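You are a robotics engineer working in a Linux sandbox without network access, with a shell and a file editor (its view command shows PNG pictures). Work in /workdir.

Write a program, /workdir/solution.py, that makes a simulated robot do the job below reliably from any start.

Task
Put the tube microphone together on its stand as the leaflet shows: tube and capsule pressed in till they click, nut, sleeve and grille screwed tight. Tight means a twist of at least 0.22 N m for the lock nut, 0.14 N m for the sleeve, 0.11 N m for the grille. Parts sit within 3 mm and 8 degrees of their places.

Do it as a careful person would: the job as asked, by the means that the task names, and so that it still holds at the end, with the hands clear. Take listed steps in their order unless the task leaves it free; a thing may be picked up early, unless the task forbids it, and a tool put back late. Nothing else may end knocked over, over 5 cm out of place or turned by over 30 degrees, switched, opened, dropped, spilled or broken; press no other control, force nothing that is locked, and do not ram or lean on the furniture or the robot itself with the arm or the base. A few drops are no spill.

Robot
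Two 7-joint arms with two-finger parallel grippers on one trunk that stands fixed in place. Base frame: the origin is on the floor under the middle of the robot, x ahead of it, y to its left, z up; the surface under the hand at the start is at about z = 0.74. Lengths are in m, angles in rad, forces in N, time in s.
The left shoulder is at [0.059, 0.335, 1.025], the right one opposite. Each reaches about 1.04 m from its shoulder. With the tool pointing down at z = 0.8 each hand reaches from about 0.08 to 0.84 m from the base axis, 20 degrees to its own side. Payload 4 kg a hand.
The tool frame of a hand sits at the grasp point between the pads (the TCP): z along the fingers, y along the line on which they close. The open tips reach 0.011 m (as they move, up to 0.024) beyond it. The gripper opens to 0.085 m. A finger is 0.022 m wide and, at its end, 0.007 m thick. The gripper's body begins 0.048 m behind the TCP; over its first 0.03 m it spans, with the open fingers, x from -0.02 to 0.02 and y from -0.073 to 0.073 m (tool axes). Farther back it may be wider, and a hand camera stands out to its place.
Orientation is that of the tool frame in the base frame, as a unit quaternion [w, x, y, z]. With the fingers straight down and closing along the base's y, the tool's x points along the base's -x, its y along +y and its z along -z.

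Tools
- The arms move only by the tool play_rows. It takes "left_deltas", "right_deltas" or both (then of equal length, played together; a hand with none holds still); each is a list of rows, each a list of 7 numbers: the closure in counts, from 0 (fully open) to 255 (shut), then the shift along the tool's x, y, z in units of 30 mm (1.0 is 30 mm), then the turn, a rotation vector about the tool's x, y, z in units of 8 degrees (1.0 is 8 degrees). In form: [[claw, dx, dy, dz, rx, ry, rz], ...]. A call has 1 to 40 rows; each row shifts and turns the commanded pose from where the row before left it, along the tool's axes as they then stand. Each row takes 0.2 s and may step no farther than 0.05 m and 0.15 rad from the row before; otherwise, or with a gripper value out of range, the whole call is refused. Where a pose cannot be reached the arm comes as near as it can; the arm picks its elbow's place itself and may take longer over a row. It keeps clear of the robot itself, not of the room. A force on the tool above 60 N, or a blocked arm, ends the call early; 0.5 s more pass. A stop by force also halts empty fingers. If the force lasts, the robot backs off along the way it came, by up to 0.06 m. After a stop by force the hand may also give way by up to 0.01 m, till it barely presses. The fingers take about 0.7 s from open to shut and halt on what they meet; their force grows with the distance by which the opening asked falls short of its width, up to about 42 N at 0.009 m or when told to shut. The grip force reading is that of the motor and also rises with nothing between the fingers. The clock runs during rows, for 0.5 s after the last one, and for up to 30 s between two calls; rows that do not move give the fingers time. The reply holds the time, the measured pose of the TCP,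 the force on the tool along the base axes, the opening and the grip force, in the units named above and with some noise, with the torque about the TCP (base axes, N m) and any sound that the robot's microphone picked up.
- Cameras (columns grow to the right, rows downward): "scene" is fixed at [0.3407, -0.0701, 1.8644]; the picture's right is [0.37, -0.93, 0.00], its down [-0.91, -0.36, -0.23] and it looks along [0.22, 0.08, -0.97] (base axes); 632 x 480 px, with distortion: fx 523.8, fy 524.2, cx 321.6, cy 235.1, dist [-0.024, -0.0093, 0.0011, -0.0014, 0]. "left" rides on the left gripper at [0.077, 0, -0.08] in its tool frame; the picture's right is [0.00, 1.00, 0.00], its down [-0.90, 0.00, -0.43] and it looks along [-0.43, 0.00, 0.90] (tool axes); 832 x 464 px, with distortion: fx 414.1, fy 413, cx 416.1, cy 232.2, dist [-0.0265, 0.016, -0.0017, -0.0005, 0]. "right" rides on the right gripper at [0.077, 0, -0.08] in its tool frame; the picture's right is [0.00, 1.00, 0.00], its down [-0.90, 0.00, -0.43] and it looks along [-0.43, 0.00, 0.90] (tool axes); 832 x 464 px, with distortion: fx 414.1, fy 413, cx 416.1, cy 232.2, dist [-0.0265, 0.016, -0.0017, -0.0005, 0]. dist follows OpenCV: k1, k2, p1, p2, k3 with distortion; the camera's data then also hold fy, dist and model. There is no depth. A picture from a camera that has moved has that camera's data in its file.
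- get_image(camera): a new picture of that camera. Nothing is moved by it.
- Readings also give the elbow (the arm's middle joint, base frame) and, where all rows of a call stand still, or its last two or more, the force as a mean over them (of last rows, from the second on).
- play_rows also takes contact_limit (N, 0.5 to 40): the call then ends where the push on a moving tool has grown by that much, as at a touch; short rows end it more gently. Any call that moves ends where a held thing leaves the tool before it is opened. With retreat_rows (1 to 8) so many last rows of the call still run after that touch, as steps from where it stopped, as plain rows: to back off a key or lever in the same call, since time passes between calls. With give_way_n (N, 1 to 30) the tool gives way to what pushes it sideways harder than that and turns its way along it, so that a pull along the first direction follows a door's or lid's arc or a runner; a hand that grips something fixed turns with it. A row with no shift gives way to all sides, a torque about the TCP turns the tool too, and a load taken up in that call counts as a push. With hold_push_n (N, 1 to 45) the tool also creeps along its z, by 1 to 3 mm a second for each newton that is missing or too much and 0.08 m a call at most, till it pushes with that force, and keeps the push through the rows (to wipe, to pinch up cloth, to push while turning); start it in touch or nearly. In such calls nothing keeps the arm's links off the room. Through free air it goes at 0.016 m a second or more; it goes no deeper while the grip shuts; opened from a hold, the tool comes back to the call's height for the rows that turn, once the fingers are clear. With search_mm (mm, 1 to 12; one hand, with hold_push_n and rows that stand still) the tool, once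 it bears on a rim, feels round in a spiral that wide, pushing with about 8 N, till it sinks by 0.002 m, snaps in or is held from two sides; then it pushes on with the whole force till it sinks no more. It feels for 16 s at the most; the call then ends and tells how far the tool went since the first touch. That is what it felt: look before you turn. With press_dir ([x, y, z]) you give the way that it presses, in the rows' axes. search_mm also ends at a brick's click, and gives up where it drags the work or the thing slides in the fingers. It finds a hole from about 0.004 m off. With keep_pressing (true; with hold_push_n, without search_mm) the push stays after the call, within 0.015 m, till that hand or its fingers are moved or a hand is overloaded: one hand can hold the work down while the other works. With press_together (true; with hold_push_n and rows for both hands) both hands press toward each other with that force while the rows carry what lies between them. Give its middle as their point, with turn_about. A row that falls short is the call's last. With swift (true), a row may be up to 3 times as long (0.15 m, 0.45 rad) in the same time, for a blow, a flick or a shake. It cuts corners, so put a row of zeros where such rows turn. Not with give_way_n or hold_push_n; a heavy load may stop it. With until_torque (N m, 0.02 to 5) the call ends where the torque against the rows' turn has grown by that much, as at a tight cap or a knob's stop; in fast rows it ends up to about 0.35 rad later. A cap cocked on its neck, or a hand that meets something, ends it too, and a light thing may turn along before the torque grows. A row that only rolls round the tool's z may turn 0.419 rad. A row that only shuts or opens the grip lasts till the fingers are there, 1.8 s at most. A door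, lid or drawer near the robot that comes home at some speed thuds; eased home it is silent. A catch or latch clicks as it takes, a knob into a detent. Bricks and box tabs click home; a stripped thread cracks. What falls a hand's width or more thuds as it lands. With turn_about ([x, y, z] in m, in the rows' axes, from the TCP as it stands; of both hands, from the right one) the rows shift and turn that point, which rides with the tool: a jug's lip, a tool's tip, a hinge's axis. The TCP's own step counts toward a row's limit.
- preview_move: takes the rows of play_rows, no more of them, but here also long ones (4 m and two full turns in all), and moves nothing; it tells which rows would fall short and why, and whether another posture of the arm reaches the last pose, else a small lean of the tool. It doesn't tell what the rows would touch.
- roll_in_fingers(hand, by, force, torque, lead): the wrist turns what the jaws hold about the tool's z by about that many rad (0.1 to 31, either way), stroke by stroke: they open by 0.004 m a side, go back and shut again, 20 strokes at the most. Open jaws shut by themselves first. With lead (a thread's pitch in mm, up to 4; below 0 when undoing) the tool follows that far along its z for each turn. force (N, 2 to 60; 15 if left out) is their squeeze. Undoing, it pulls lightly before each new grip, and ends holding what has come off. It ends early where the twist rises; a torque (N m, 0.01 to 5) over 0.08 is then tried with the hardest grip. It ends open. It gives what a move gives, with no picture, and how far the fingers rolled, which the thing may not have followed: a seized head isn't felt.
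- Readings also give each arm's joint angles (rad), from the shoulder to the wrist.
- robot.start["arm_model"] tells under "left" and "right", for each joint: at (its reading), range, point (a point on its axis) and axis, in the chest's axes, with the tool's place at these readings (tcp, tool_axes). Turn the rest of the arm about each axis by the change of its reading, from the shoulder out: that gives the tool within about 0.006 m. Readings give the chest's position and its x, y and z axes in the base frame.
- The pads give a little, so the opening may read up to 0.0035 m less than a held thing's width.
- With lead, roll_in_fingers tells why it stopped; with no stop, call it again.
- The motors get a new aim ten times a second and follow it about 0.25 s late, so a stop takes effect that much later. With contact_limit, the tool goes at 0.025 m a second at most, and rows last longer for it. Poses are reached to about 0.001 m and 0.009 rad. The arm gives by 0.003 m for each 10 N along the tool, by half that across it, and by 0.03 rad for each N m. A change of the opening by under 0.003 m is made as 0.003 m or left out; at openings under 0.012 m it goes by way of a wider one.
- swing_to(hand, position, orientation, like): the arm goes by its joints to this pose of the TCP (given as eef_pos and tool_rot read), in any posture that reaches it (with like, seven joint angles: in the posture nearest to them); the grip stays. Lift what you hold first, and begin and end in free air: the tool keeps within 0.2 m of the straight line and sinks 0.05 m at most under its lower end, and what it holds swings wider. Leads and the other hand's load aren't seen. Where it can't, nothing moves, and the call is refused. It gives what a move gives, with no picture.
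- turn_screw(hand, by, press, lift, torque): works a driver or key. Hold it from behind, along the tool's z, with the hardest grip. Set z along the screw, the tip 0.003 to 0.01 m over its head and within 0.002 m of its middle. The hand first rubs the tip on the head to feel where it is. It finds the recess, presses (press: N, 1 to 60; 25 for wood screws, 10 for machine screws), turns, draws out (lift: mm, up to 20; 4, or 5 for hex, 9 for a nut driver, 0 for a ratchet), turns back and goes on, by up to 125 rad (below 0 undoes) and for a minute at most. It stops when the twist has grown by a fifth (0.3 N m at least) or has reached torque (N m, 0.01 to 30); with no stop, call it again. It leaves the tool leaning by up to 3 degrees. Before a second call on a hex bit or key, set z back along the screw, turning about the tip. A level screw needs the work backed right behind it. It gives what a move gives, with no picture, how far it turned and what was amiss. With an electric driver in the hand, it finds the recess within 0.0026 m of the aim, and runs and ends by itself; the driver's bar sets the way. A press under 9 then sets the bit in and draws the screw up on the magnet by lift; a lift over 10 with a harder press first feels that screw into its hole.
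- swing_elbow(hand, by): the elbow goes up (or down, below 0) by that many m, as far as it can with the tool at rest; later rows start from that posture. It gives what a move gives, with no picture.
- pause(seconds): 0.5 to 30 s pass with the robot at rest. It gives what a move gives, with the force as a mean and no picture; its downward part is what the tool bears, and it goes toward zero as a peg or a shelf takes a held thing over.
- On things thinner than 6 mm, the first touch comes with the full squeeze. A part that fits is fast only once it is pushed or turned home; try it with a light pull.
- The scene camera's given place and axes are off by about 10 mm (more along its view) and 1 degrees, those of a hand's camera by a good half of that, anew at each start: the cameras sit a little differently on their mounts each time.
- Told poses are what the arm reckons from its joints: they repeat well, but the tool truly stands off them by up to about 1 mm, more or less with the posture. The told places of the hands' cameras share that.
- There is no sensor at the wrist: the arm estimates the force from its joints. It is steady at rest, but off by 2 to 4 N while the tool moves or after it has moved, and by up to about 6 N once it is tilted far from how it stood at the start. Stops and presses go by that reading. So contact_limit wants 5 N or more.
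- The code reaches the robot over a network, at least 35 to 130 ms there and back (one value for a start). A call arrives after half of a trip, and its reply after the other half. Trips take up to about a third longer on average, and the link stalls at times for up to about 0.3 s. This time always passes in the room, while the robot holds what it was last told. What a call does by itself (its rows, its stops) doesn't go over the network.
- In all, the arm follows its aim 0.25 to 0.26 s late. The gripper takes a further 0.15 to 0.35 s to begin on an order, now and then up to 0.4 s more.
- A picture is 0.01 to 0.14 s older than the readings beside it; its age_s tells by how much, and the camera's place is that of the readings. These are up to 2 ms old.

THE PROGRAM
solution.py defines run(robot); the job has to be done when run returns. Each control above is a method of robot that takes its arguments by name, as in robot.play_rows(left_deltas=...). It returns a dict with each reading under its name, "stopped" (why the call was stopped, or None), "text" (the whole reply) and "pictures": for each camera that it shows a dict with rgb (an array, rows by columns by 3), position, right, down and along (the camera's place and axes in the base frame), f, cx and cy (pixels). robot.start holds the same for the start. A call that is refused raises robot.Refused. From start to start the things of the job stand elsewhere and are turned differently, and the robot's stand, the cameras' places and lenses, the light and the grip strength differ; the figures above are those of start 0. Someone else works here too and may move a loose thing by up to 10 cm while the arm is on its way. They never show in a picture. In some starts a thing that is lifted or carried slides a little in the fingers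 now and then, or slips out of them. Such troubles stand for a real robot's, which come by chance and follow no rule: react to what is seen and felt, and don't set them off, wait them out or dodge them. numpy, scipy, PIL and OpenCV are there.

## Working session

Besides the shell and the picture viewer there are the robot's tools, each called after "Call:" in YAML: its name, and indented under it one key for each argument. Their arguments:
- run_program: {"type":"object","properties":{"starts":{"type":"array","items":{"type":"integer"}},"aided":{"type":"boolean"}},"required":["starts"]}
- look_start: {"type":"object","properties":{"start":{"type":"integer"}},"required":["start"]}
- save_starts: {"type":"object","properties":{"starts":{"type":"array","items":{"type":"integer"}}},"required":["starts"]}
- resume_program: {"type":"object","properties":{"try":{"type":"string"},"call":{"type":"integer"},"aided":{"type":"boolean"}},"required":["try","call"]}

Start 0 reads:
time: 0.0
left_eef_pos: [0.5055, 0.1974, 1.0428]
left_tool_rot: [0.0, 0.0, 1.0, 0.0]
left_wrist_force: [0.0, 0.0, 0.0]
left_wrist_torque: [0.0, 0.0, 0.0]
left_gripper_width: 0.0853
left_gripper_force: 0.0
left_joint angles: [-0.11, 0.454, -0.632, 1.372, 0.267, 1.4, 2.623]
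left_elbow: [0.2391, 0.356, 1.4052]
right_eef_pos: [0.4121, -0.2027, 1.148]
right_tool_rot: [-0.001, -0.001, 1.0, 0.001]
right_wrist_force: [0.0, 0.0, 0.0]
right_wrist_torque: [0.0, 0.0, 0.0]
right_gripper_width: 0.0853
right_gripper_force: 0.0
right_joint angles: [-0.312, 0.229, -0.859, 1.353, 0.171, 1.639, 2.623]
right_elbow: [0.1438, -0.365, 1.4357]
chest position: [0.0, 0.0001, 1.0248]
chest axes: [[1.0, 0.0, 0.0], [0.0, 1.0, 0.0], [0.0, 0.0, 1.0]]
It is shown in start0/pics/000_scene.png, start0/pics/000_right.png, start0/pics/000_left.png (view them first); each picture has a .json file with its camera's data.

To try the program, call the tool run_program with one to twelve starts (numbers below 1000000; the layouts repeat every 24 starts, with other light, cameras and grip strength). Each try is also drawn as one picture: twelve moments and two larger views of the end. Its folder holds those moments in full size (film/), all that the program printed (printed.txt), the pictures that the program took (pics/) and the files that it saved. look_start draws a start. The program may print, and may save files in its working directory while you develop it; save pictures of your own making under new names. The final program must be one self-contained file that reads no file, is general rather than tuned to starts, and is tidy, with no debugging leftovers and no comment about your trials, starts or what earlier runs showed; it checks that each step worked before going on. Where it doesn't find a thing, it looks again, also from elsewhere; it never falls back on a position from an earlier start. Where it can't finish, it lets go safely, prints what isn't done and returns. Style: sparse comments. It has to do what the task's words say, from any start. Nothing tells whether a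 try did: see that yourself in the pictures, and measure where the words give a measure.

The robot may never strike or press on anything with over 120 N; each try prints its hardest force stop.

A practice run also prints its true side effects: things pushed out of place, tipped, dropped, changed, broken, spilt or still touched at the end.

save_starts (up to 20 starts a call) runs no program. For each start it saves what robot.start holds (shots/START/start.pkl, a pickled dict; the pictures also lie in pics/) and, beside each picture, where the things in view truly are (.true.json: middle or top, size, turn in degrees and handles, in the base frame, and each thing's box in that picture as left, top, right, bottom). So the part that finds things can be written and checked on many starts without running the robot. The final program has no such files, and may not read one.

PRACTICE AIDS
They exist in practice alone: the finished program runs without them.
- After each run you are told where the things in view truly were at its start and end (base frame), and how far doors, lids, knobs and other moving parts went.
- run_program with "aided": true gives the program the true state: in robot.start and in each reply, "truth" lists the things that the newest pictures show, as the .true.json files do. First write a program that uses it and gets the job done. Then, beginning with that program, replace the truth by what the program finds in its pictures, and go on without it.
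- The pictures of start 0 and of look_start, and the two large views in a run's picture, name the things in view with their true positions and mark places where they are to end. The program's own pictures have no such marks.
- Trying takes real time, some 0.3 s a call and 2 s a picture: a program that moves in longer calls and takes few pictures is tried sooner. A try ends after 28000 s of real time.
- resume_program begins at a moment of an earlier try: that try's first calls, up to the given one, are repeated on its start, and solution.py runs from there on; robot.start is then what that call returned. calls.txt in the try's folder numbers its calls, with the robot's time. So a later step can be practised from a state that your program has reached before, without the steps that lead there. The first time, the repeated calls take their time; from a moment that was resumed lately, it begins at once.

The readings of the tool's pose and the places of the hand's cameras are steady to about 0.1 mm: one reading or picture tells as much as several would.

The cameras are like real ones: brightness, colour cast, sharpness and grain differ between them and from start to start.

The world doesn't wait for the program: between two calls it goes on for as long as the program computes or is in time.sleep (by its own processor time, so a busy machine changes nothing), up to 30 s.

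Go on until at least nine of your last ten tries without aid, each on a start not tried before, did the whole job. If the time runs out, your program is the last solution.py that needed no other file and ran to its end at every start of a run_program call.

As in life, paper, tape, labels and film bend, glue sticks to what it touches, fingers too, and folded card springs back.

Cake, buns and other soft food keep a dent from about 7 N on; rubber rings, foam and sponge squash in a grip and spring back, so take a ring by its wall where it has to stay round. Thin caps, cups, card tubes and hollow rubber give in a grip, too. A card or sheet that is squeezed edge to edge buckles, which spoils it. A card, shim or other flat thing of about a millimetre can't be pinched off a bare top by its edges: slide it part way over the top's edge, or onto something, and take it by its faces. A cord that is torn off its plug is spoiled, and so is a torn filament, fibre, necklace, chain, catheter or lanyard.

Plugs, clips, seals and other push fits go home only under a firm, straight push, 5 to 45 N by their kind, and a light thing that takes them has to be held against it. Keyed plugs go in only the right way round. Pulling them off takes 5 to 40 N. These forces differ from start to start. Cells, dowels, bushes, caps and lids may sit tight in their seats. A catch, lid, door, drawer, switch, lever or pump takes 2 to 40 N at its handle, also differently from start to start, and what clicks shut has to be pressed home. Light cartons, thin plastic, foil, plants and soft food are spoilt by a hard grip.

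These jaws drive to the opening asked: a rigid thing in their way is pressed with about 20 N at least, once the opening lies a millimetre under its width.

```bash
cd /workdir; ls -laR . | head -50; cat start0/pics/*.json; nproc; free -g
```

```text
.:
total 16
drwxr-xr-x  4 agent agent 4096 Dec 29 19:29 .
drwxr-xr-x 22 root  root  4096 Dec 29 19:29 ..
drwxr-xr-x  2 agent agent 4096 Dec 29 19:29 pics
drwxr-xr-x  3 agent agent 4096 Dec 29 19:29 start0

./pics:
total 8
drwxr-xr-x 2 agent agent 4096 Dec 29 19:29 .
drwxr-xr-x 4 agent agent 4096 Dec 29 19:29 ..

./start0:
total 12
drwxr-xr-x 3 agent agent 4096 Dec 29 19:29 .
drwxr-xr-x 4 agent agent 4096 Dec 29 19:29 ..
drwxr-xr-x 2 agent agent 4096 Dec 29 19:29 pics

./start0/pics:
total 1312
drwxr-xr-x 2 agent agent   4096 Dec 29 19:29 .
drwxr-xr-x 3 agent agent   4096 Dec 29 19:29 ..
-rw-r--r-- 1 agent agent    271 Jan  1  1970 000_left.json
-rw-r--r-- 1 agent agent 460606 Jan  1  1970 000_left.png
-rw-r--r-- 1 agent agent    274 Jan  1  1970 000_right.json
-rw-r--r-- 1 agent agent 460329 Jan  1  1970 000_right.png
-rw-r--r-- 1 agent agent    278 Jan  1  1970 000_scene.json
-rw-r--r-- 1 agent agent 394939 Jan  1  1970 000_scene.png
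{"position": [0.4286, 0.1967, 1.1229], "right": [-0.0013, 1.0, 0.0], "down": [0.9021, 0.0011, 0.4316], "along": [0.4316, 0.0006, -0.9021], "f": 414.1, "cx": 416.1, "cy": 232.2, "fy": 413.0, "dist": [-0.0265, 0.016, -0.0017, -0.0005, 0], "model": "radial", "age_s": 0.043}{"position": [0.3359, -0.2028, 1.2285], "right": [-0.0034, 1.0, 0.0008], "down": [0.9026, 0.0028, 0.4303], "along": [0.4303, 0.0022, -0.9026], "f": 414.1, "cx": 416.1, "cy": 232.2, "fy": 413.0, "dist": [-0.0265, 0.016, -0.0017, -0.0005, 0], "model": "radial", "age_s": 0.03}{"position": [0.3407, -0.0701, 1.8644], "right": [0.3653, -0.9309, 0.0], "down": [-0.9055, -0.3554, -0.2318], "along": [0.2158, 0.0847, -0.9728], "f": 523.8, "cx": 321.6, "cy": 235.1, "fy": 524.2, "dist": [-0.024, -0.0093, 0.0011, -0.0014, 0], "model": "radial", "age_s": 0.107}2
               total        used        free      shared  buff/cache   available
Mem:               3           0           3           0           0           3
Swap:              0           0           0
```

View /workdir/start0/pics/000_scene.png

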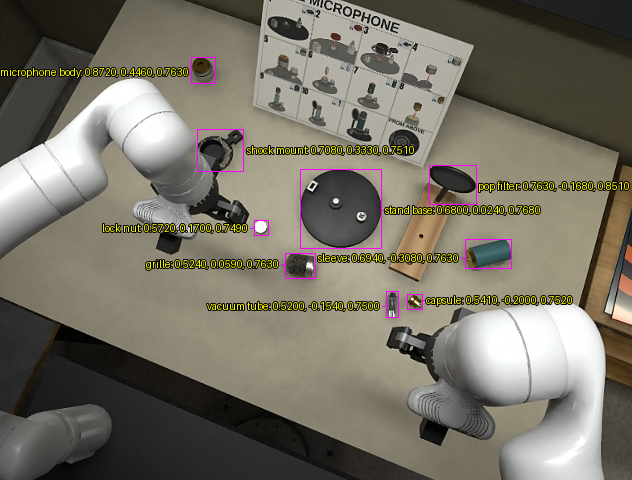

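View /workdir/start0/pics/000_right.png

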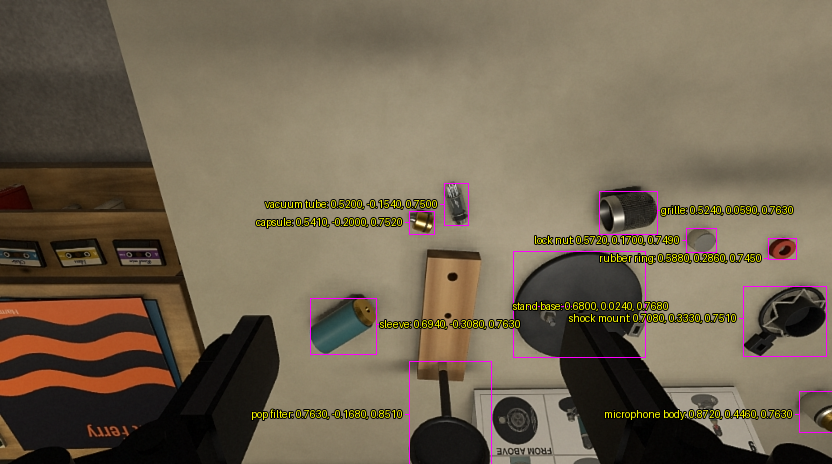

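View /workdir/start0/pics/000_left.png

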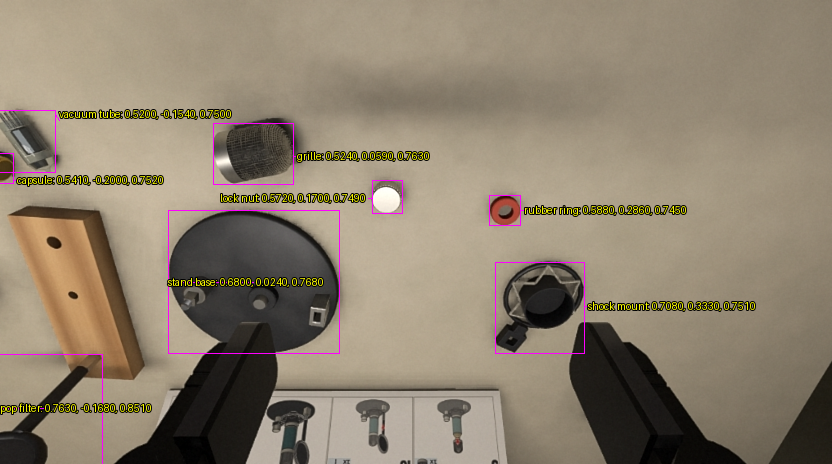

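Call:
save_starts:
  starts: [0,1,2,3,4,5,6,7,8,9,10,11]

```text
shots/0: start.pkl, pics/000_scene.true.json, pics/000_right.true.json, pics/000_left.true.json
shots/1: start.pkl, pics/000_scene.true.json, pics/000_right.true.json, pics/000_left.true.json
shots/2: start.pkl, pics/000_scene.true.json, pics/000_right.true.json, pics/000_left.true.json
shots/3: start.pkl, pics/000_scene.true.json, pics/000_right.true.json, pics/000_left.true.json
shots/4: start.pkl, pics/000_scene.true.json, pics/000_right.true.json, pics/000_left.true.json
shots/5: start.pkl, pics/000_scene.true.json, pics/000_right.true.json, pics/000_left.true.json
shots/6: start.pkl, pics/000_scene.true.json, pics/000_right.true.json, pics/000_left.true.json
shots/7: start.pkl, pics/000_scene.true.json, pics/000_right.true.json, pics/000_left.true.json
shots/8: start.pkl, pics/000_scene.true.json, pics/000_right.true.json, pics/000_left.true.json
shots/9: start.pkl, pics/000_scene.true.json, pics/000_right.true.json, pics/000_left.true.json
shots/10: start.pkl, pics/000_scene.true.json, pics/000_right.true.json, pics/000_left.true.json
shots/11: start.pkl, pics/000_scene.true.json, pics/000_right.true.json, pics/000_left.true.json
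```

Call:
look_start:
  start: 1

```text
time: 0.0
left_eef_pos: [0.4034, 0.2212, 1.0973]
left_tool_rot: [0.0, -0.001, 1.0, 0.0]
left_wrist_force: [0.0, 0.0, 0.0]
left_wrist_torque: [0.0, 0.0, 0.0]
left_gripper_width: 0.0852
left_gripper_force: 0.0
left_joint angles: [-0.188, 0.15, -0.579, 1.557, 0.084, 1.459, 2.745]
left_elbow: [0.117, 0.3471, 1.441]
right_eef_pos: [0.4449, -0.116, 1.0655]
right_tool_rot: [-0.001, 0.0, 1.0, 0.0]
right_wrist_force: [0.0, 0.0, 0.0]
right_wrist_torque: [0.0, 0.0, 0.0]
right_gripper_width: 0.0852
right_gripper_force: 0.0
right_joint angles: [0.129, 0.368, -0.555, 1.4, 0.192, 1.428, 2.461]
right_elbow: [0.208, -0.3171, 1.419]
chest position: [0.0002, 0.0, 1.0247]
chest axes: [[1.0, 0.0004, 0.0], [-0.0004, 1.0, 0.0], [0.0, 0.0, 1.0]]
pictures: runs/002_start1/pics/000_scene.png, runs/002_start1/pics/000_right.png, runs/002_start1/pics/000_left.png
```

```bash
cd /workdir; python3 -c "
import json
d=json.load(open('shots/0/pics/000_scene.true.json'))
print(json.dumps(d)[:5000])
import pickle
s=pickle.load(open('shots/0/start.pkl','rb'))
for k,v in s.items():
    if k!='pictures': print(k, v)
    else:
        for c,p in v.items(): print(c,{a:(b if a!='rgb' else b.shape) for a,b in p.items()})
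"; python3 -V; pip list 2>/dev/null
```

```text
{"time_s": 0.0, "things": [{"name": "stand base", "centre": [0.68, 0.024, 0.768], "size": [0.18, 0.18, 0.056], "yaw": 169.0, "tilt": 0, "foot_top_z": [0.74, 0.796], "box": [300, 169, 381, 248]}, {"name": "rubber ring", "centre": [0.588, 0.286, 0.745], "size": [0.028, 0.028, 0.01], "yaw": -42.0, "tilt": 0, "foot_top_z": [0.74, 0.75]}, {"name": "shock mount", "centre": [0.708, 0.333, 0.751], "size": [0.093, 0.124, 0.025], "yaw": -118.0, "tilt": 0, "foot_top_z": [0.739, 0.764], "box": [197, 129, 243, 171]}, {"name": "microphone body", "centre": [0.872, 0.446, 0.763], "size": [0.046, 0.046, 0.046], "yaw": 77.0, "tilt": 0, "foot_top_z": [0.74, 0.786], "box": [191, 57, 215, 83]}, {"name": "pop filter", "centre": [0.763, -0.168, 0.851], "size": [0.097, 0.013, 0.214], "yaw": -94.0, "tilt": 0, "foot_top_z": [0.744, 0.958], "box": [429, 165, 476, 204]}, {"name": "lock nut", "centre": [0.572, 0.17, 0.749], "size": [0.028, 0.028, 0.018], "yaw": 61.0, "tilt": 0, "foot_top_z": [0.74, 0.758], "box": [254, 220, 268, 235]}, {"name": "vacuum tube", "centre": [0.52, -0.154, 0.75], "size": [0.021, 0.021, 0.057], "yaw": 16.0, "tilt": 90, "foot_top_z": [0.74, 0.761], "box": [386, 291, 398, 317]}, {"name": "sleeve", "centre": [0.694, -0.308, 0.763], "size": [0.046, 0.046, 0.086], "yaw": 126.0, "tilt": 90, "foot_top_z": [0.74, 0.786], "box": [465, 239, 511, 268]}, {"name": "capsule", "centre": [0.541, -0.2, 0.752], "size": [0.024, 0.024, 0.029], "yaw": -109.0, "tilt": 90, "foot_top_z": [0.74, 0.764], "box": [407, 294, 422, 309]}, {"name": "grille", "centre": [0.524, 0.059, 0.763], "size": [0.046, 0.046, 0.058], "yaw": 101.0, "tilt": 90, "foot_top_z": [0.74, 0.786], "box": [285, 253, 315, 278]}]}
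stopped None
text time: 0.0
left_eef_pos: [0.5055, 0.1974, 1.0428]
left_tool_rot: [0.0, 0.0, 1.0, 0.0]
left_wrist_force: [0.0, 0.0, 0.0]
left_wrist_torque: [0.0, 0.0, 0.0]
left_gripper_width: 0.0853
left_gripper_force: 0.0
left_joint angles: [-0.11, 0.454, -0.632, 1.372, 0.267, 1.4, 2.623]
left_elbow: [0.2391, 0.356, 1.4052]
right_eef_pos: [0.4121, -0.2027, 1.148]
right_tool_rot: [-0.001, -0.001, 1.0, 0.001]
right_wrist_force: [0.0, 0.0, 0.0]
right_wrist_torque: [0.0, 0.0, 0.0]
right_gripper_width: 0.0853
right_gripper_force: 0.0
right_joint angles: [-0.312, 0.229, -0.859, 1.353, 0.171, 1.639, 2.623]
right_elbow: [0.1438, -0.365, 1.4357]
chest position: [0.0, 0.0001, 1.0248]
chest axes: [[1.0, 0.0, 0.0], [0.0, 1.0, 0.0], [0.0, 0.0, 1.0]]
time 0.0
left_eef_pos [0.5055, 0.1974, 1.0428]
left_tool_rot [0.0, 0.0, 1.0, 0.0]
left_wrist_force [0.0, 0.0, 0.0]
left_wrist_torque [0.0, 0.0, 0.0]
left_gripper_width 0.0853
left_gripper_force 0.0
left_joint angles [-0.11, 0.454, -0.632, 1.372, 0.267, 1.4, 2.623]
left_elbow [0.2391, 0.356, 1.4052]
right_eef_pos [0.4121, -0.2027, 1.148]
right_tool_rot [-0.001, -0.001, 1.0, 0.001]
right_wrist_force [0.0, 0.0, 0.0]
right_wrist_torque [0.0, 0.0, 0.0]
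right_gripper_width 0.0853
right_gripper_force 0.0
right_joint angles [-0.312, 0.229, -0.859, 1.353, 0.171, 1.639, 2.623]
right_elbow [0.1438, -0.365, 1.4357]
chest position [0.0, 0.0001, 1.0248]
chest axes [[1.0, 0.0, 0.0], [0.0, 1.0, 0.0], [0.0, 0.0, 1.0]]
scene {'position': array([ 0.3407, -0.0701,  1.8644]), 'right': array([ 0.3653, -0.9309,  0.    ]), 'down': array([-0.9055, -0.3554, -0.2318]), 'along': array([ 0.2158,  0.0847, -0.9728]), 'f': 523.8, 'cx': 321.6, 'cy': 235.1, 'fy': 524.2, 'dist': array([-0.024 , -0.0093,  0.0011, -0.0014,  0.    ]), 'model': 'radial', 'age_s': 0.107, 'rgb': (480, 632, 3)}
right {'position': array([ 0.3359, -0.2028,  1.2285]), 'right': array([-3.4e-03,  1.0e+00,  8.0e-04]), 'down': array([0.9026, 0.0028, 0.4303]), 'along': array([ 0.4303,  0.0022, -0.9026]), 'f': 414.1, 'cx': 416.1, 'cy': 232.2, 'fy': 413.0, 'dist': array([-0.0265,  0.016 , -0.0017, -0.0005,  0.    ]), 'model': 'radial', 'age_s': 0.03, 'rgb': (464, 832, 3)}
left {'position': array([0.4286, 0.1967, 1.1229]), 'right': array([-0.0013,  1.    ,  0.    ]), 'down': array([0.9021, 0.0011, 0.4316]), 'along': array([ 4.316e-01,  6.000e-04, -9.021e-01]), 'f': 414.1, 'cx': 416.1, 'cy': 232.2, 'fy': 413.0, 'dist': array([-0.0265,  0.016 , -0.0017, -0.0005,  0.    ]), 'model': 'radial', 'age_s': 0.043, 'rgb': (464, 832, 3)}
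arm_model {'left': {'at': [-0.10961, 0.45431, -0.63094, 1.37253, 0.26616, 1.4001, 2.62375], 'range': [[-3.05433, 3.05433], [-2.19911, 2.19911], [-3.05433, 3.05433], [0.03491, 2.53073], [-3.05433, 3.05433], [-2.04204, 2.04204], [-3.05433, 3.05433]], 'point': [[0.06, 0.33, -0.1284], [0.0594, 0.3353, 0.0], [0.1505, 0.3518, 0.189], [0.2395, 0.3564, 0.3797], [0.4151, 0.2493, 0.3458], [0.5058, 0.1975, 0.3278], [0.5056, 0.1974, 0.1603]], 'axis': [[0.0, 0.0, -1.0], [-0.1095, 0.994, 0.0], [0.4362, 0.048, 0.8986], [0.4385, 0.8606, -0.2589], [0.8563, -0.4876, -0.1705], [0.4949, 0.869, 0.0003], [-0.0004, 0.0006, -1.0]], 'slides': [False, False, False, False, False, False, False], 'tcp': [0.5055, 0.1975, 0.0183], 'tool_axes': [[-1.0, -0.0001, 0.0004], [-0.0001, 1.0, 0.0006], [-0.0004, 0.0006, -1.0]]}, 'right': {'at': [-0.31241, 0.22899, -0.85835, 1.35263, 0.17087, 1.63799, 2.62253], 'range': [[-3.05433, 3.05433], [-2.19911, 2.19911], [-3.05433, 3.05433], [0.03491, 2.53073], [-3.05433, 3.05433], [-2.04204, 2.04204], [-3.05433, 3.05433]], 'point': [[0.06, -0.33, -0.1284], [0.0583, -0.3351, 0.0], [0.1018, -0.3559, 0.2049], [0.1441, -0.3651, 0.4109], [0.3212, -0.2561, 0.4257], [0.4128, -0.2033, 0.4327], [0.4124, -0.203, 0.2653]], 'axis': [[0.0, 0.0, 1.0], [0.3074, 0.9516, 0.0], [-0.2159, 0.0698, -0.9739], [-0.5005, 0.8486, 0.1717], [-0.8653, -0.497, -0.066], [-0.4982, 0.8671, 0.002], [0.002, -0.0012, 1.0]], 'slides': [False, False, False, False, False, False, False], 'tcp': [0.4121, -0.2028, 0.1232], 'tool_axes': [[-1.0, -0.0024, 0.002], [-0.0024, 1.0, 0.0012], [-0.002, 0.0012, -1.0]]}}
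Python 3.13.15
```

View /workdir/runs/002_start1/pics/000_scene.png

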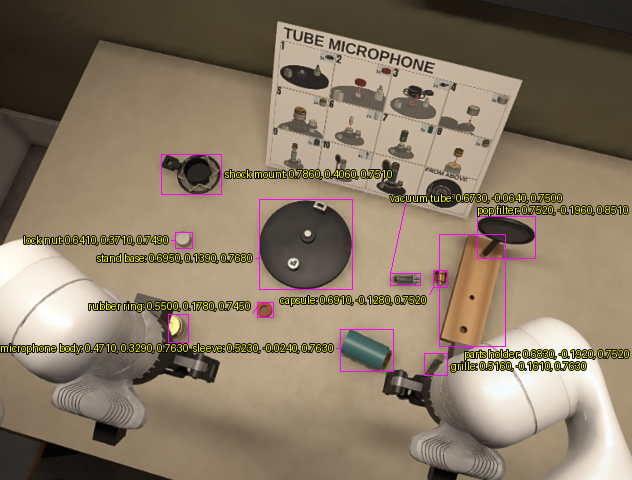

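Call:
save_starts:
  starts: [12,13,14,15,16,17,18,19,20,21,22,23]

```text
shots/12: start.pkl, pics/000_scene.true.json, pics/000_right.true.json, pics/000_left.true.json
shots/13: start.pkl, pics/000_scene.true.json, pics/000_right.true.json, pics/000_left.true.json
shots/14: start.pkl, pics/000_scene.true.json, pics/000_right.true.json, pics/000_left.true.json
shots/15: start.pkl, pics/000_scene.true.json, pics/000_right.true.json, pics/000_left.true.json
shots/16: start.pkl, pics/000_scene.true.json, pics/000_right.true.json, pics/000_left.true.json
shots/17: start.pkl, pics/000_scene.true.json, pics/000_right.true.json, pics/000_left.true.json
shots/18: start.pkl, pics/000_scene.true.json, pics/000_right.true.json, pics/000_left.true.json
shots/19: start.pkl, pics/000_scene.true.json, pics/000_right.true.json, pics/000_left.true.json
shots/20: start.pkl, pics/000_scene.true.json, pics/000_right.true.json, pics/000_left.true.json
shots/21: start.pkl, pics/000_scene.true.json, pics/000_right.true.json, pics/000_left.true.json
shots/22: start.pkl, pics/000_scene.true.json, pics/000_right.true.json, pics/000_left.true.json
shots/23: start.pkl, pics/000_scene.true.json, pics/000_right.true.json, pics/000_left.true.json
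```

```bash
cd /workdir; cat > /workdir/tab.py <<'E'
import json,pickle,collections
T=collections.defaultdict(dict)
for s in range(24):
    for c in ['scene','left','right']:
        d=json.load(open(f'shots/{s}/pics/000_{c}.true.json'))
        for t in d['things']:
            T[t['name']][s]=t
for n,v in T.items():
    print(n)
    for s,t in sorted(v.items()):
        print('  ',s,t['centre'],t['size'],t['yaw'],t['tilt'],t['foot_top_z'],{k:x for k,x in t.items() if k not in('name','centre','size','yaw','tilt','foot_top_z','box')} or '')
E
python3 tab.py
python3 -c "
import pickle,numpy as np
from PIL import Image
for g in range(4):
    ims=[pickle.load(open(f'shots/{s}/start.pkl','rb'))['pictures']['scene']['rgb'] for s in range(g*6,g*6+6)]
    print([i.shape for i in ims])
    Image.fromarray(np.vstack([np.hstack(ims[:3]),np.hstack(ims[3:])])).save(f'pics/m{g}.png')
import cv2,scipy;print(cv2.__version__,scipy.__version__,np.__version__)
"
```

```text
stand base
   0 [0.68, 0.024, 0.768] [0.18, 0.18, 0.056] 169.0 0 [0.74, 0.796] 
   1 [0.695, 0.139, 0.768] [0.18, 0.18, 0.056] 81.0 0 [0.74, 0.796] 
   2 [0.514, 0.235, 0.768] [0.18, 0.18, 0.056] 13.0 0 [0.74, 0.796] 
   3 [0.686, 0.169, 0.768] [0.18, 0.18, 0.056] -75.0 0 [0.74, 0.796] 
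   4 [0.541, 0.026, 0.768] [0.18, 0.18, 0.056] -176.0 0 [0.74, 0.796] 
   5 [0.71, 0.147, 0.768] [0.18, 0.18, 0.056] 95.0 0 [0.74, 0.796] 
   6 [0.713, 0.056, 0.768] [0.18, 0.18, 0.056] -80.0 0 [0.74, 0.796] 
   7 [0.629, 0.072, 0.768] [0.18, 0.18, 0.056] -179.0 0 [0.74, 0.796] 
   8 [0.525, 0.227, 0.768] [0.18, 0.18, 0.056] 90.0 0 [0.74, 0.796] 
   9 [0.53, 0.069, 0.768] [0.18, 0.18, 0.056] -93.0 0 [0.74, 0.796] 
   10 [0.647, 0.102, 0.768] [0.18, 0.18, 0.056] -92.0 0 [0.74, 0.796] 
   11 [0.614, 0.109, 0.768] [0.18, 0.18, 0.056] -92.0 0 [0.74, 0.796] 
   12 [0.695, 0.112, 0.768] [0.18, 0.18, 0.056] -96.0 0 [0.74, 0.796] 
   13 [0.685, 0.095, 0.768] [0.18, 0.18, 0.056] -90.0 0 [0.74, 0.796] 
   14 [0.586, 0.088, 0.768] [0.18, 0.18, 0.056] 6.0 0 [0.74, 0.796] 
   15 [0.639, 0.243, 0.768] [0.18, 0.18, 0.056] -97.0 0 [0.74, 0.796] 
   16 [0.485, 0.032, 0.768] [0.18, 0.18, 0.056] -155.0 0 [0.74, 0.796] 
   17 [0.467, 0.146, 0.768] [0.18, 0.18, 0.056] 148.0 0 [0.74, 0.796] 
   18 [0.481, 0.147, 0.768] [0.18, 0.18, 0.056] 90.0 0 [0.74, 0.796] 
   19 [0.646, 0.127, 0.768] [0.18, 0.18, 0.056] -174.0 0 [0.74, 0.796] 
   20 [0.521, 0.209, 0.768] [0.18, 0.18, 0.056] -88.0 0 [0.74, 0.796] 
   21 [0.489, 0.108, 0.768] [0.18, 0.18, 0.056] -98.0 0 [0.74, 0.796] 
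   22 [0.7, 0.07, 0.768] [0.18, 0.18, 0.056] -82.0 0 [0.74, 0.796] 
   23 [0.672, 0.106, 0.768] [0.18, 0.18, 0.056] -86.0 0 [0.74, 0.796] 
rubber ring
   0 [0.588, 0.286, 0.745] [0.028, 0.028, 0.01] -42.0 0 [0.74, 0.75] 
   1 [0.55, 0.178, 0.745] [0.028, 0.028, 0.01] 110.0 0 [0.74, 0.75] 
   2 [0.667, 0.164, 0.745] [0.028, 0.028, 0.01] 130.0 0 [0.74, 0.75] 
   3 [0.523, 0.139, 0.745] [0.028, 0.028, 0.01] -86.0 0 [0.74, 0.75] 
   4 [0.618, 0.513, 0.745] [0.028, 0.028, 0.01] 1.0 0 [0.74, 0.75] 
   5 [0.73, 0.342, 0.745] [0.028, 0.028, 0.01] 74.0 0 [0.74, 0.75] 
   6 [0.686, 0.353, 0.745] [0.028, 0.028, 0.01] -81.0 0 [0.74, 0.75] 
   7 [0.458, 0.184, 0.745] [0.028, 0.028, 0.01] -85.0 0 [0.74, 0.75] 
   8 [0.738, 0.437, 0.745] [0.028, 0.028, 0.01] -31.0 0 [0.74, 0.75] 
   9 [0.521, 0.306, 0.745] [0.028, 0.028, 0.01] 41.0 0 [0.74, 0.75] 
   10 [0.487, 0.388, 0.745] [0.028, 0.028, 0.01] -2.0 0 [0.74, 0.75] 
   11 [0.763, 0.346, 0.745] [0.028, 0.028, 0.01] 19.0 0 [0.74, 0.75] 
   12 [0.716, -0.08, 0.745] [0.028, 0.028, 0.01] 5.0 0 [0.74, 0.75] 
   13 [0.665, 0.276, 0.745] [0.028, 0.028, 0.01] 35.0 0 [0.74, 0.75] 
   14 [0.609, 0.369, 0.745] [0.028, 0.028, 0.01] -19.0 0 [0.74, 0.75] 
   15 [0.491, 0.268, 0.745] [0.028, 0.028, 0.01] 63.0 0 [0.74, 0.75] 
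   16 [0.825, 0.426, 0.745] [0.028, 0.028, 0.01] -106.0 0 [0.74, 0.75] 
   17 [0.631, -0.035, 0.745] [0.028, 0.028, 0.01] 156.0 0 [0.74, 0.75] 
   18 [0.583, 0.336, 0.745] [0.028, 0.028, 0.01] -36.0 0 [0.74, 0.75] 
   19 [0.388, 0.156, 0.745] [0.028, 0.028, 0.01] -134.0 0 [0.74, 0.75] 
   20 [0.592, 0.389, 0.745] [0.028, 0.028, 0.01] -58.0 0 [0.74, 0.75] 
   21 [0.646, 0.142, 0.745] [0.028, 0.028, 0.01] -135.0 0 [0.74, 0.75] 
   22 [0.588, 0.216, 0.745] [0.028, 0.028, 0.01] 178.0 0 [0.74, 0.75] 
   23 [0.451, 0.192, 0.745] [0.028, 0.028, 0.01] 119.0 0 [0.74, 0.75] 
shock mount
   0 [0.708, 0.333, 0.751] [0.093, 0.124, 0.025] -118.0 0 [0.739, 0.764] 
   1 [0.786, 0.406, 0.751] [0.093, 0.124, 0.025] -6.0 0 [0.739, 0.764] 
   2 [0.706, 0.321, 0.751] [0.093, 0.124, 0.025] 91.0 0 [0.739, 0.764] 
   3 [0.72, 0.38, 0.751] [0.093, 0.124, 0.025] 72.0 0 [0.739, 0.764] 
   4 [0.589, 0.364, 0.751] [0.093, 0.124, 0.025] 70.0 0 [0.739, 0.764] 
   5 [0.486, 0.39, 0.751] [0.093, 0.124, 0.025] -53.0 0 [0.739, 0.764] 
   6 [0.577, 0.402, 0.751] [0.093, 0.124, 0.025] 8.0 0 [0.739, 0.764] 
   7 [0.645, 0.459, 0.751] [0.093, 0.124, 0.025] 128.0 0 [0.739, 0.764] 
   8 [0.704, 0.308, 0.751] [0.093, 0.124, 0.025] 12.0 0 [0.739, 0.764] 
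   9 [0.707, 0.312, 0.751] [0.093, 0.124, 0.025] -88.0 0 [0.739, 0.764] 
   10 [0.43, 0.043, 0.751] [0.093, 0.124, 0.025] -108.0 0 [0.739, 0.764] 
   11 [0.646, 0.281, 0.751] [0.093, 0.124, 0.025] -96.0 0 [0.739, 0.764] 
   12 [0.728, 0.295, 0.751] [0.093, 0.124, 0.025] -80.0 0 [0.739, 0.764] 
   13 [0.671, 0.437, 0.751] [0.093, 0.124, 0.025] -171.0 0 [0.739, 0.764] 
   14 [0.729, 0.331, 0.751] [0.093, 0.124, 0.025] -167.0 0 [0.739, 0.764] 
   15 [0.458, 0.467, 0.751] [0.093, 0.124, 0.025] -35.0 0 [0.739, 0.764] 
   16 [0.393, 0.314, 0.751] [0.093, 0.124, 0.025] -177.0 0 [0.739, 0.764] 
   17 [0.725, 0.267, 0.751] [0.093, 0.124, 0.025] -104.0 0 [0.739, 0.764] 
   18 [0.707, 0.264, 0.751] [0.093, 0.124, 0.025] -177.0 0 [0.739, 0.764] 
   19 [0.686, 0.33, 0.751] [0.093, 0.124, 0.025] -99.0 0 [0.739, 0.764] 
   20 [0.752, 0.281, 0.751] [0.093, 0.124, 0.025] -26.0 0 [0.739, 0.764] 
   21 [0.711, 0.309, 0.751] [0.093, 0.124, 0.025] 11.0 0 [0.739, 0.764] 
   22 [0.539, 0.39, 0.751] [0.093, 0.124, 0.025] -120.0 0 [0.739, 0.764] 
   23 [0.668, 0.403, 0.751] [0.093, 0.124, 0.025] -63.0 0 [0.739, 0.764] 
microphone body
   0 [0.872, 0.446, 0.763] [0.046, 0.046, 0.046] 77.0 0 [0.74, 0.786] 
   1 [0.471, 0.329, 0.763] [0.046, 0.046, 0.046] -135.0 0 [0.74, 0.786] 
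   2 [0.634, 0.458, 0.763] [0.046, 0.046, 0.046] -159.0 0 [0.74, 0.786] 
   3 [0.55, 0.329, 0.763] [0.046, 0.046, 0.046] 99.0 0 [0.74, 0.786] 
   4 [0.796, 0.426, 0.763] [0.046, 0.046, 0.046] -152.0 0 [0.74, 0.786] 
   5 [0.535, 0.221, 0.763] [0.046, 0.046, 0.046] 131.0 0 [0.74, 0.786] 
   6 [0.696, 0.237, 0.763] [0.046, 0.046, 0.046] 29.0 0 [0.74, 0.786] 
   7 [0.608, 0.246, 0.763] [0.046, 0.046, 0.046] 131.0 0 [0.74, 0.786] 
   8 [0.683, 0.172, 0.763] [0.046, 0.046, 0.046] 122.0 0 [0.74, 0.786] 
   9 [0.39, 0.305, 0.763] [0.046, 0.046, 0.046] -170.0 0 [0.74, 0.786] 
   10 [0.659, 0.449, 0.763] [0.046, 0.046, 0.046] -85.0 0 [0.74, 0.786] 
   11 [0.463, 0.404, 0.763] [0.046, 0.046, 0.046] -78.0 0 [0.74, 0.786] 
   12 [0.827, 0.406, 0.763] [0.046, 0.046, 0.046] -142.0 0 [0.74, 0.786] 
   13 [0.505, 0.341, 0.763] [0.046, 0.046, 0.046] 93.0 0 [0.74, 0.786] 
   14 [0.379, 0.166, 0.763] [0.046, 0.046, 0.046] 123.0 0 [0.74, 0.786] 
   15 [0.783, 0.535, 0.763] [0.046, 0.046, 0.046] -159.0 0 [0.74, 0.786] 
   16 [0.652, 0.382, 0.763] [0.046, 0.046, 0.046] -85.0 0 [0.74, 0.786] 
   17 [0.785, 0.462, 0.763] [0.046, 0.046, 0.046] -136.0 0 [0.74, 0.786] 
   18 [0.722, 0.466, 0.763] [0.046, 0.046, 0.046] 0.0 0 [0.74, 0.786] 
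   19 [0.708, 0.526, 0.763] [0.046, 0.046, 0.046] -109.0 0 [0.74, 0.786] 
   20 [0.723, 0.399, 0.763] [0.046, 0.046, 0.046] -10.0 0 [0.74, 0.786] 
   21 [0.585, 0.406, 0.763] [0.046, 0.046, 0.046] 62.0 0 [0.74, 0.786] 
   22 [0.703, 0.356, 0.763] [0.046, 0.046, 0.046] 47.0 0 [0.74, 0.786] 
   23 [0.717, 0.267, 0.763] [0.046, 0.046, 0.046] -31.0 0 [0.74, 0.786] 
pop filter
   0 [0.763, -0.168, 0.851] [0.097, 0.013, 0.214] -94.0 0 [0.744, 0.958] 
   1 [0.752, -0.196, 0.851] [0.097, 0.013, 0.214] -94.0 0 [0.744, 0.958] 
   2 [0.698, -0.111, 0.851] [0.097, 0.013, 0.214] -97.0 0 [0.744, 0.958] 
   3 [0.774, -0.084, 0.851] [0.097, 0.013, 0.214] -80.0 0 [0.744, 0.958] 
   4 [0.717, -0.184, 0.851] [0.097, 0.013, 0.214] -87.0 0 [0.744, 0.958] 
   5 [0.861, -0.139, 0.851] [0.097, 0.013, 0.214] -91.0 0 [0.744, 0.958] 
   6 [0.657, -0.14, 0.851] [0.097, 0.013, 0.214] -54.0 0 [0.744, 0.958] 
   7 [0.762, -0.102, 0.851] [0.097, 0.013, 0.214] -59.0 0 [0.744, 0.958] 
   8 [0.79, -0.153, 0.851] [0.097, 0.013, 0.214] -86.0 0 [0.744, 0.958] 
   9 [0.823, -0.186, 0.851] [0.097, 0.013, 0.214] -93.0 0 [0.744, 0.958] 
   10 [0.664, -0.189, 0.851] [0.097, 0.013, 0.214] -91.0 0 [0.744, 0.958] 
   11 [0.669, -0.179, 0.851] [0.097, 0.013, 0.214] -67.0 0 [0.744, 0.958] 
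   12 [0.725, -0.182, 0.851] [0.097, 0.013, 0.214] -99.0 0 [0.744, 0.958] 
   13 [0.775, -0.25, 0.851] [0.097, 0.013, 0.214] -114.0 0 [0.744, 0.958] 
   14 [0.75, -0.18, 0.851] [0.097, 0.013, 0.214] -90.0 0 [0.744, 0.958] 
   15 [0.775, -0.096, 0.851] [0.097, 0.013, 0.214] -99.0 0 [0.744, 0.958] 
   16 [0.727, -0.156, 0.851] [0.097, 0.013, 0.214] -85.0 0 [0.744, 0.958] 
   17 [0.731, -0.119, 0.851] [0.097, 0.013, 0.214] -92.0 0 [0.744, 0.958] 
   18 [0.639, -0.171, 0.851] [0.097, 0.013, 0.214] -77.0 0 [0.744, 0.958] 
   19 [0.7, -0.13, 0.851] [0.097, 0.013, 0.214] -90.0 0 [0.744, 0.958] 
   20 [0.822, -0.123, 0.851] [0.097, 0.013, 0.214] -105.0 0 [0.744, 0.958] 
   21 [0.758, -0.163, 0.851] [0.097, 0.013, 0.214] -101.0 0 [0.744, 0.958] 
   22 [0.73, -0.177, 0.851] [0.097, 0.013, 0.214] -84.0 0 [0.744, 0.958] 
   23 [0.639, -0.153, 0.851] [0.097, 0.013, 0.214] -83.0 0 [0.744, 0.958] 
lock nut
   0 [0.572, 0.17, 0.749] [0.028, 0.028, 0.018] 61.0 0 [0.74, 0.758] 
   1 [0.641, 0.371, 0.749] [0.028, 0.028, 0.018] 136.0 0 [0.74, 0.758] 
   2 [0.725, 0.087, 0.749] [0.028, 0.028, 0.018] -62.0 0 [0.74, 0.758] 
   3 [0.51, 0.203, 0.749] [0.028, 0.028, 0.018] -56.0 0 [0.74, 0.758] 
   4 [0.598, 0.26, 0.749] [0.028, 0.028, 0.018] -26.0 0 [0.74, 0.758] 
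   5 [0.696, 0.508, 0.749] [0.028, 0.028, 0.018] -61.0 0 [0.74, 0.758] 
   6 [0.483, 0.208, 0.749] [0.028, 0.028, 0.018] 173.0 0 [0.74, 0.758] 
   7 [0.483, -0.003, 0.749] [0.028, 0.028, 0.018] 144.0 0 [0.74, 0.758] 
   8 [0.679, 0.467, 0.749] [0.028, 0.028, 0.018] -72.0 0 [0.74, 0.758] 
   9 [0.515, 0.245, 0.749] [0.028, 0.028, 0.018] 96.0 0 [0.74, 0.758] 
   10 [0.641, 0.308, 0.749] [0.028, 0.028, 0.018] -84.0 0 [0.74, 0.758] 
   11 [0.55, 0.406, 0.749] [0.028, 0.028, 0.018] 157.0 0 [0.74, 0.758] 
   12 [0.532, 0.261, 0.749] [0.028, 0.028, 0.018] -104.0 0 [0.74, 0.758] 
   13 [0.753, 0.229, 0.749] [0.028, 0.028, 0.018] 79.0 0 [0.74, 0.758] 
   14 [0.728, 0.449, 0.749] [0.028, 0.028, 0.018] 35.0 0 [0.74, 0.758] 
   15 [0.696, 0.422, 0.749] [0.028, 0.028, 0.018] -112.0 0 [0.74, 0.758] 
   16 [0.542, 0.266, 0.749] [0.028, 0.028, 0.018] 39.0 0 [0.74, 0.758] 
   17 [0.55, 0.31, 0.749] [0.028, 0.028, 0.018] 177.0 0 [0.74, 0.758] 
   18 [0.492, 0.519, 0.749] [0.028, 0.028, 0.018] 47.0 0 [0.74, 0.758] 
   19 [0.656, 0.459, 0.749] [0.028, 0.028, 0.018] -117.0 0 [0.74, 0.758] 
   20 [0.427, 0.366, 0.749] [0.028, 0.028, 0.018] -20.0 0 [0.74, 0.758] 
   21 [0.666, 0.5, 0.749] [0.028, 0.028, 0.018] -85.0 0 [0.74, 0.758] 
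   22 [0.68, 0.435, 0.749] [0.028, 0.028, 0.018] 179.0 0 [0.74, 0.758] 
   23 [0.412, 0.085, 0.749] [0.028, 0.028, 0.018] 155.0 0 [0.74, 0.758] 
vacuum tube
   0 [0.52, -0.154, 0.75] [0.021, 0.021, 0.057] 16.0 90 [0.74, 0.761] 
   1 [0.673, -0.064, 0.75] [0.021, 0.021, 0.057] 106.0 90 [0.74, 0.761] 
   2 [0.531, -0.041, 0.75] [0.021, 0.021, 0.057] -17.0 90 [0.74, 0.761] 
   3 [0.629, 0.018, 0.75] [0.021, 0.021, 0.057] 45.0 90 [0.74, 0.761] 
   4 [0.605, -0.119, 0.75] [0.021, 0.021, 0.057] -154.0 90 [0.74, 0.761] 
   5 [0.507, 0.157, 0.75] [0.021, 0.021, 0.057] 5.0 90 [0.74, 0.761] 
   6 [0.568, 0.108, 0.75] [0.021, 0.021, 0.057] -57.0 90 [0.74, 0.761] 
   7 [0.657, -0.111, 0.75] [0.021, 0.021, 0.057] -63.0 90 [0.738, 0.763] 
   8 [0.503, -0.085, 0.75] [0.021, 0.021, 0.057] -117.0 90 [0.74, 0.761] 
   9 [0.678, -0.076, 0.75] [0.021, 0.021, 0.057] -69.0 90 [0.74, 0.761] 
   10 [0.597, -0.278, 0.75] [0.021, 0.021, 0.057] 79.0 90 [0.74, 0.761] 
   11 [0.471, 0.03, 0.75] [0.021, 0.021, 0.057] 139.0 90 [0.74, 0.761] 
   12 [0.545, 0.13, 0.75] [0.021, 0.021, 0.057] 177.0 90 [0.74, 0.761] 
   13 [0.551, -0.022, 0.75] [0.021, 0.021, 0.057] 113.0 90 [0.74, 0.761] 
   14 [0.684, -0.09, 0.75] [0.021, 0.021, 0.057] 161.0 90 [0.74, 0.761] 
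   15 [0.635, 0.055, 0.75] [0.021, 0.021, 0.057] 84.0 90 [0.74, 0.761] 
   16 [0.608, -0.221, 0.75] [0.021, 0.021, 0.057] -124.0 90 [0.74, 0.761] 
   17 [0.643, 0.103, 0.75] [0.021, 0.021, 0.057] 6.0 90 [0.74, 0.761] 
   18 [0.456, -0.269, 0.75] [0.021, 0.021, 0.057] -164.0 90 [0.738, 0.763] 
   19 [0.462, 0.014, 0.75] [0.021, 0.021, 0.057] 120.0 90 [0.74, 0.761] 
   20 [0.6, 0.044, 0.75] [0.021, 0.021, 0.057] 69.0 90 [0.74, 0.761] 
   21 [0.517, -0.109, 0.75] [0.021, 0.021, 0.057] -18.0 90 [0.74, 0.761] 
   22 [0.582, -0.129, 0.751] [0.021, 0.021, 0.057] 79.0 90 [0.738, 0.763] 
   23 [0.597, -0.091, 0.75] [0.021, 0.021, 0.057] 40.0 90 [0.74, 0.761] 
sleeve
   0 [0.694, -0.308, 0.763] [0.046, 0.046, 0.086] 126.0 90 [0.74, 0.786] 
   1 [0.523, -0.024, 0.763] [0.046, 0.046, 0.086] -100.0 90 [0.74, 0.786] 
   2 [0.658, -0.006, 0.763] [0.046, 0.046, 0.086] 0.0 90 [0.74, 0.786] 
   3 [0.429, 0.057, 0.763] [0.046, 0.046, 0.086] -38.0 90 [0.74, 0.786] 
   4 [0.735, 0.145, 0.763] [0.046, 0.046, 0.086] -65.0 90 [0.74, 0.786] 
   5 [0.7, -0.001, 0.763] [0.046, 0.046, 0.086] -13.0 90 [0.74, 0.786] 
   6 [0.452, 0.036, 0.763] [0.046, 0.046, 0.086] 17.0 90 [0.74, 0.786] 
   7 [0.507, -0.105, 0.763] [0.046, 0.046, 0.086] -117.0 90 [0.74, 0.786] 
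   8 [0.625, 0.056, 0.763] [0.046, 0.046, 0.086] 79.0 90 [0.74, 0.786] 
   9 [0.699, 0.088, 0.763] [0.046, 0.046, 0.086] -159.0 90 [0.74, 0.786] 
   10 [0.686, -0.06, 0.763] [0.046, 0.046, 0.086] 82.0 90 [0.74, 0.786] 
   11 [0.729, -0.077, 0.763] [0.046, 0.046, 0.086] 109.0 90 [0.74, 0.786] 
   12 [0.835, -0.189, 0.763] [0.046, 0.046, 0.086] 100.0 90 [0.74, 0.786] 
   13 [0.676, -0.092, 0.763] [0.046, 0.046, 0.086] -128.0 90 [0.74, 0.786] 
   14 [0.754, -0.318, 0.763] [0.046, 0.046, 0.086] -77.0 90 [0.74, 0.786] 
   15 [0.441, 0.195, 0.763] [0.046, 0.046, 0.086] 24.0 90 [0.74, 0.786] 
   16 [0.732, -0.304, 0.763] [0.046, 0.046, 0.086] -101.0 90 [0.74, 0.786] 
   17 [0.724, 0.111, 0.763] [0.046, 0.046, 0.086] 8.0 90 [0.74, 0.786] 
   18 [0.632, 0.021, 0.763] [0.046, 0.046, 0.086] -127.0 90 [0.74, 0.786] 
   19 [0.597, -0.254, 0.763] [0.046, 0.046, 0.086] -140.0 90 [0.74, 0.786] 
   20 [0.688, 0.144, 0.763] [0.046, 0.046, 0.086] -80.0 90 [0.74, 0.786] 
   21 [0.75, 0.007, 0.763] [0.046, 0.046, 0.086] -179.0 90 [0.74, 0.786] 
   22 [0.488, -0.016, 0.763] [0.046, 0.046, 0.086] -14.0 90 [0.74, 0.786] 
   23 [0.494, 0.042, 0.763] [0.046, 0.046, 0.086] 166.0 90 [0.74, 0.786] 
capsule
   0 [0.541, -0.2, 0.752] [0.024, 0.024, 0.029] -109.0 90 [0.74, 0.764] 
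   1 [0.691, -0.128, 0.752] [0.024, 0.024, 0.029] -175.0 90 [0.74, 0.764] 
   2 [0.464, -0.045, 0.752] [0.024, 0.024, 0.029] 45.0 90 [0.74, 0.764] 
   3 [0.528, 0.095, 0.752] [0.024, 0.024, 0.029] -177.0 90 [0.74, 0.764] 
   4 [0.599, -0.266, 0.752] [0.024, 0.024, 0.029] 52.0 90 [0.74, 0.764] 
   5 [0.524, -0.115, 0.752] [0.024, 0.024, 0.029] 159.0 90 [0.74, 0.764] 
   6 [0.803, -0.091, 0.752] [0.024, 0.024, 0.029] -168.0 90 [0.74, 0.764] 
   7 [0.557, -0.173, 0.752] [0.024, 0.024, 0.029] -164.0 90 [0.74, 0.764] 
   8 [0.527, 0.039, 0.752] [0.024, 0.024, 0.029] -178.0 90 [0.74, 0.764] 
   9 [0.589, -0.274, 0.752] [0.024, 0.024, 0.029] 149.0 90 [0.74, 0.764] 
   10 [0.594, -0.074, 0.752] [0.024, 0.024, 0.029] -41.0 90 [0.74, 0.764] 
   11 [0.486, -0.239, 0.752] [0.024, 0.024, 0.029] 48.0 90 [0.74, 0.764] 
   12 [0.641, -0.26, 0.752] [0.024, 0.024, 0.029] 81.0 90 [0.74, 0.764] 
   13 [0.54, -0.176, 0.752] [0.024, 0.024, 0.029] -32.0 90 [0.74, 0.764] 
   14 [0.686, -0.129, 0.752] [0.024, 0.024, 0.029] -23.0 90 [0.74, 0.764] 
   15 [0.559, -0.014, 0.752] [0.024, 0.024, 0.029] 5.0 90 [0.74, 0.764] 
   16 [0.461, -0.204, 0.752] [0.024, 0.024, 0.029] -84.0 90 [0.74, 0.764] 
   17 [0.543, -0.037, 0.752] [0.024, 0.024, 0.029] 19.0 90 [0.74, 0.764] 
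   18 [0.716, 0.095, 0.752] [0.024, 0.024, 0.029] 42.0 90 [0.74, 0.764] 
   19 [0.529, -0.069, 0.752] [0.024, 0.024, 0.029] -27.0 90 [0.74, 0.764] 
   20 [0.68, -0.03, 0.752] [0.024, 0.024, 0.029] 67.0 90 [0.738, 0.766] 
   21 [0.515, -0.046, 0.752] [0.024, 0.024, 0.029] -15.0 90 [0.74, 0.764] 
   22 [0.672, -0.266, 0.752] [0.024, 0.024, 0.029] -106.0 90 [0.74, 0.764] 
   23 [0.415, -0.105, 0.752] [0.024, 0.024, 0.029] -117.0 90 [0.735, 0.768] 
grille
   0 [0.524, 0.059, 0.763] [0.046, 0.046, 0.058] 101.0 90 [0.74, 0.786] 
   1 [0.516, -0.161, 0.763] [0.046, 0.046, 0.058] 160.0 90 [0.74, 0.786] 
   2 [0.493, -0.237, 0.763] [0.046, 0.046, 0.058] 123.0 90 [0.74, 0.786] 
   3 [0.644, -0.249, 0.763] [0.046, 0.046, 0.058] -39.0 90 [0.74, 0.786] 
   4 [0.722, -0.056, 0.763] [0.046, 0.046, 0.058] -40.0 90 [0.74, 0.786] 
   5 [0.549, 0.041, 0.763] [0.046, 0.046, 0.058] -54.0 90 [0.74, 0.786] 
   6 [0.56, -0.012, 0.763] [0.046, 0.046, 0.058] 95.0 90 [0.74, 0.786] 
   7 [0.774, 0.062, 0.763] [0.046, 0.046, 0.058] 148.0 90 [0.74, 0.786] 
   8 [0.68, -0.05, 0.763] [0.046, 0.046, 0.058] -42.0 90 [0.74, 0.786] 
   9 [0.523, -0.124, 0.763] [0.046, 0.046, 0.058] 101.0 90 [0.74, 0.786] 
   10 [0.46, -0.1, 0.763] [0.046, 0.046, 0.058] 175.0 90 [0.74, 0.786] 
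   11 [0.611, -0.044, 0.763] [0.046, 0.046, 0.058] 42.0 90 [0.74, 0.786] 
   12 [0.506, -0.022, 0.763] [0.046, 0.046, 0.058] 84.0 90 [0.74, 0.786] 
   13 [0.557, 0.23, 0.763] [0.046, 0.046, 0.058] 150.0 90 [0.74, 0.786] 
   14 [0.76, -0.028, 0.763] [0.046, 0.046, 0.058] -100.0 90 [0.74, 0.786] 
   15 [0.524, 0.085, 0.763] [0.046, 0.046, 0.058] -104.0 90 [0.74, 0.786] 
   16 [0.672, 0.159, 0.763] [0.046, 0.046, 0.058] -50.0 90 [0.74, 0.786] 
   17 [0.411, -0.128, 0.763] [0.046, 0.046, 0.058] -157.0 90 [0.74, 0.786] 
   18 [0.44, -0.028, 0.763] [0.046, 0.046, 0.058] 126.0 90 [0.74, 0.786] 
   19 [0.432, 0.228, 0.763] [0.046, 0.046, 0.058] -1.0 90 [0.74, 0.786] 
   20 [0.532, 0.048, 0.763] [0.046, 0.046, 0.058] 105.0 90 [0.74, 0.786] 
   21 [0.767, -0.276, 0.763] [0.046, 0.046, 0.058] 51.0 90 [0.74, 0.786] 
   22 [0.513, 0.173, 0.763] [0.046, 0.046, 0.058] -136.0 90 [0.74, 0.786] 
   23 [0.738, -0.052, 0.763] [0.046, 0.046, 0.058] 153.0 90 [0.74, 0.786] 
parts holder
   1 [0.683, -0.192, 0.752] [0.07, 0.21, 0.024] -94.0 0 [0.74, 0.764] 
   2 [0.628, -0.103, 0.752] [0.07, 0.21, 0.024] -97.0 0 [0.74, 0.764] 
   4 [0.648, -0.187, 0.752] [0.07, 0.21, 0.024] -87.0 0 [0.74, 0.764] 
   8 [0.72, -0.157, 0.752] [0.07, 0.21, 0.024] -86.0 0 [0.74, 0.764] 
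   10 [0.594, -0.187, 0.752] [0.07, 0.21, 0.024] -91.0 0 [0.74, 0.764] 
   11 [0.604, -0.206, 0.752] [0.07, 0.21, 0.024] -67.0 0 [0.74, 0.764] 
   12 [0.655, -0.171, 0.752] [0.07, 0.21, 0.024] -99.0 0 [0.74, 0.764] 
   13 [0.711, -0.221, 0.752] [0.07, 0.21, 0.024] -114.0 0 [0.74, 0.764] 
   14 [0.68, -0.18, 0.752] [0.07, 0.21, 0.024] -90.0 0 [0.74, 0.764] 
   16 [0.658, -0.161, 0.752] [0.07, 0.21, 0.024] -85.0 0 [0.74, 0.764] 
   18 [0.571, -0.187, 0.752] [0.07, 0.21, 0.024] -77.0 0 [0.74, 0.764] 
   19 [0.63, -0.13, 0.752] [0.07, 0.21, 0.024] -90.0 0 [0.74, 0.764] 
   21 [0.689, -0.15, 0.752] [0.07, 0.21, 0.024] -101.0 0 [0.74, 0.764] 
   22 [0.661, -0.185, 0.752] [0.07, 0.21, 0.024] -84.0 0 [0.74, 0.764] 
   23 [0.57, -0.161, 0.752] [0.07, 0.21, 0.024] -83.0 0 [0.74, 0.764] 
[(480, 632, 3), (480, 632, 3), (480, 632, 3), (480, 632, 3), (480, 632, 3), (480, 632, 3)]
[(480, 632, 3), (480, 632, 3), (480, 632, 3), (480, 632, 3), (480, 632, 3), (480, 632, 3)]
[(480, 632, 3), (480, 632, 3), (480, 632, 3), (480, 632, 3), (480, 632, 3), (480, 632, 3)]
[(480, 632, 3), (480, 632, 3), (480, 632, 3), (480, 632, 3), (480, 632, 3), (480, 632, 3)]
4.12.0 1.16.1 2.3.5
```

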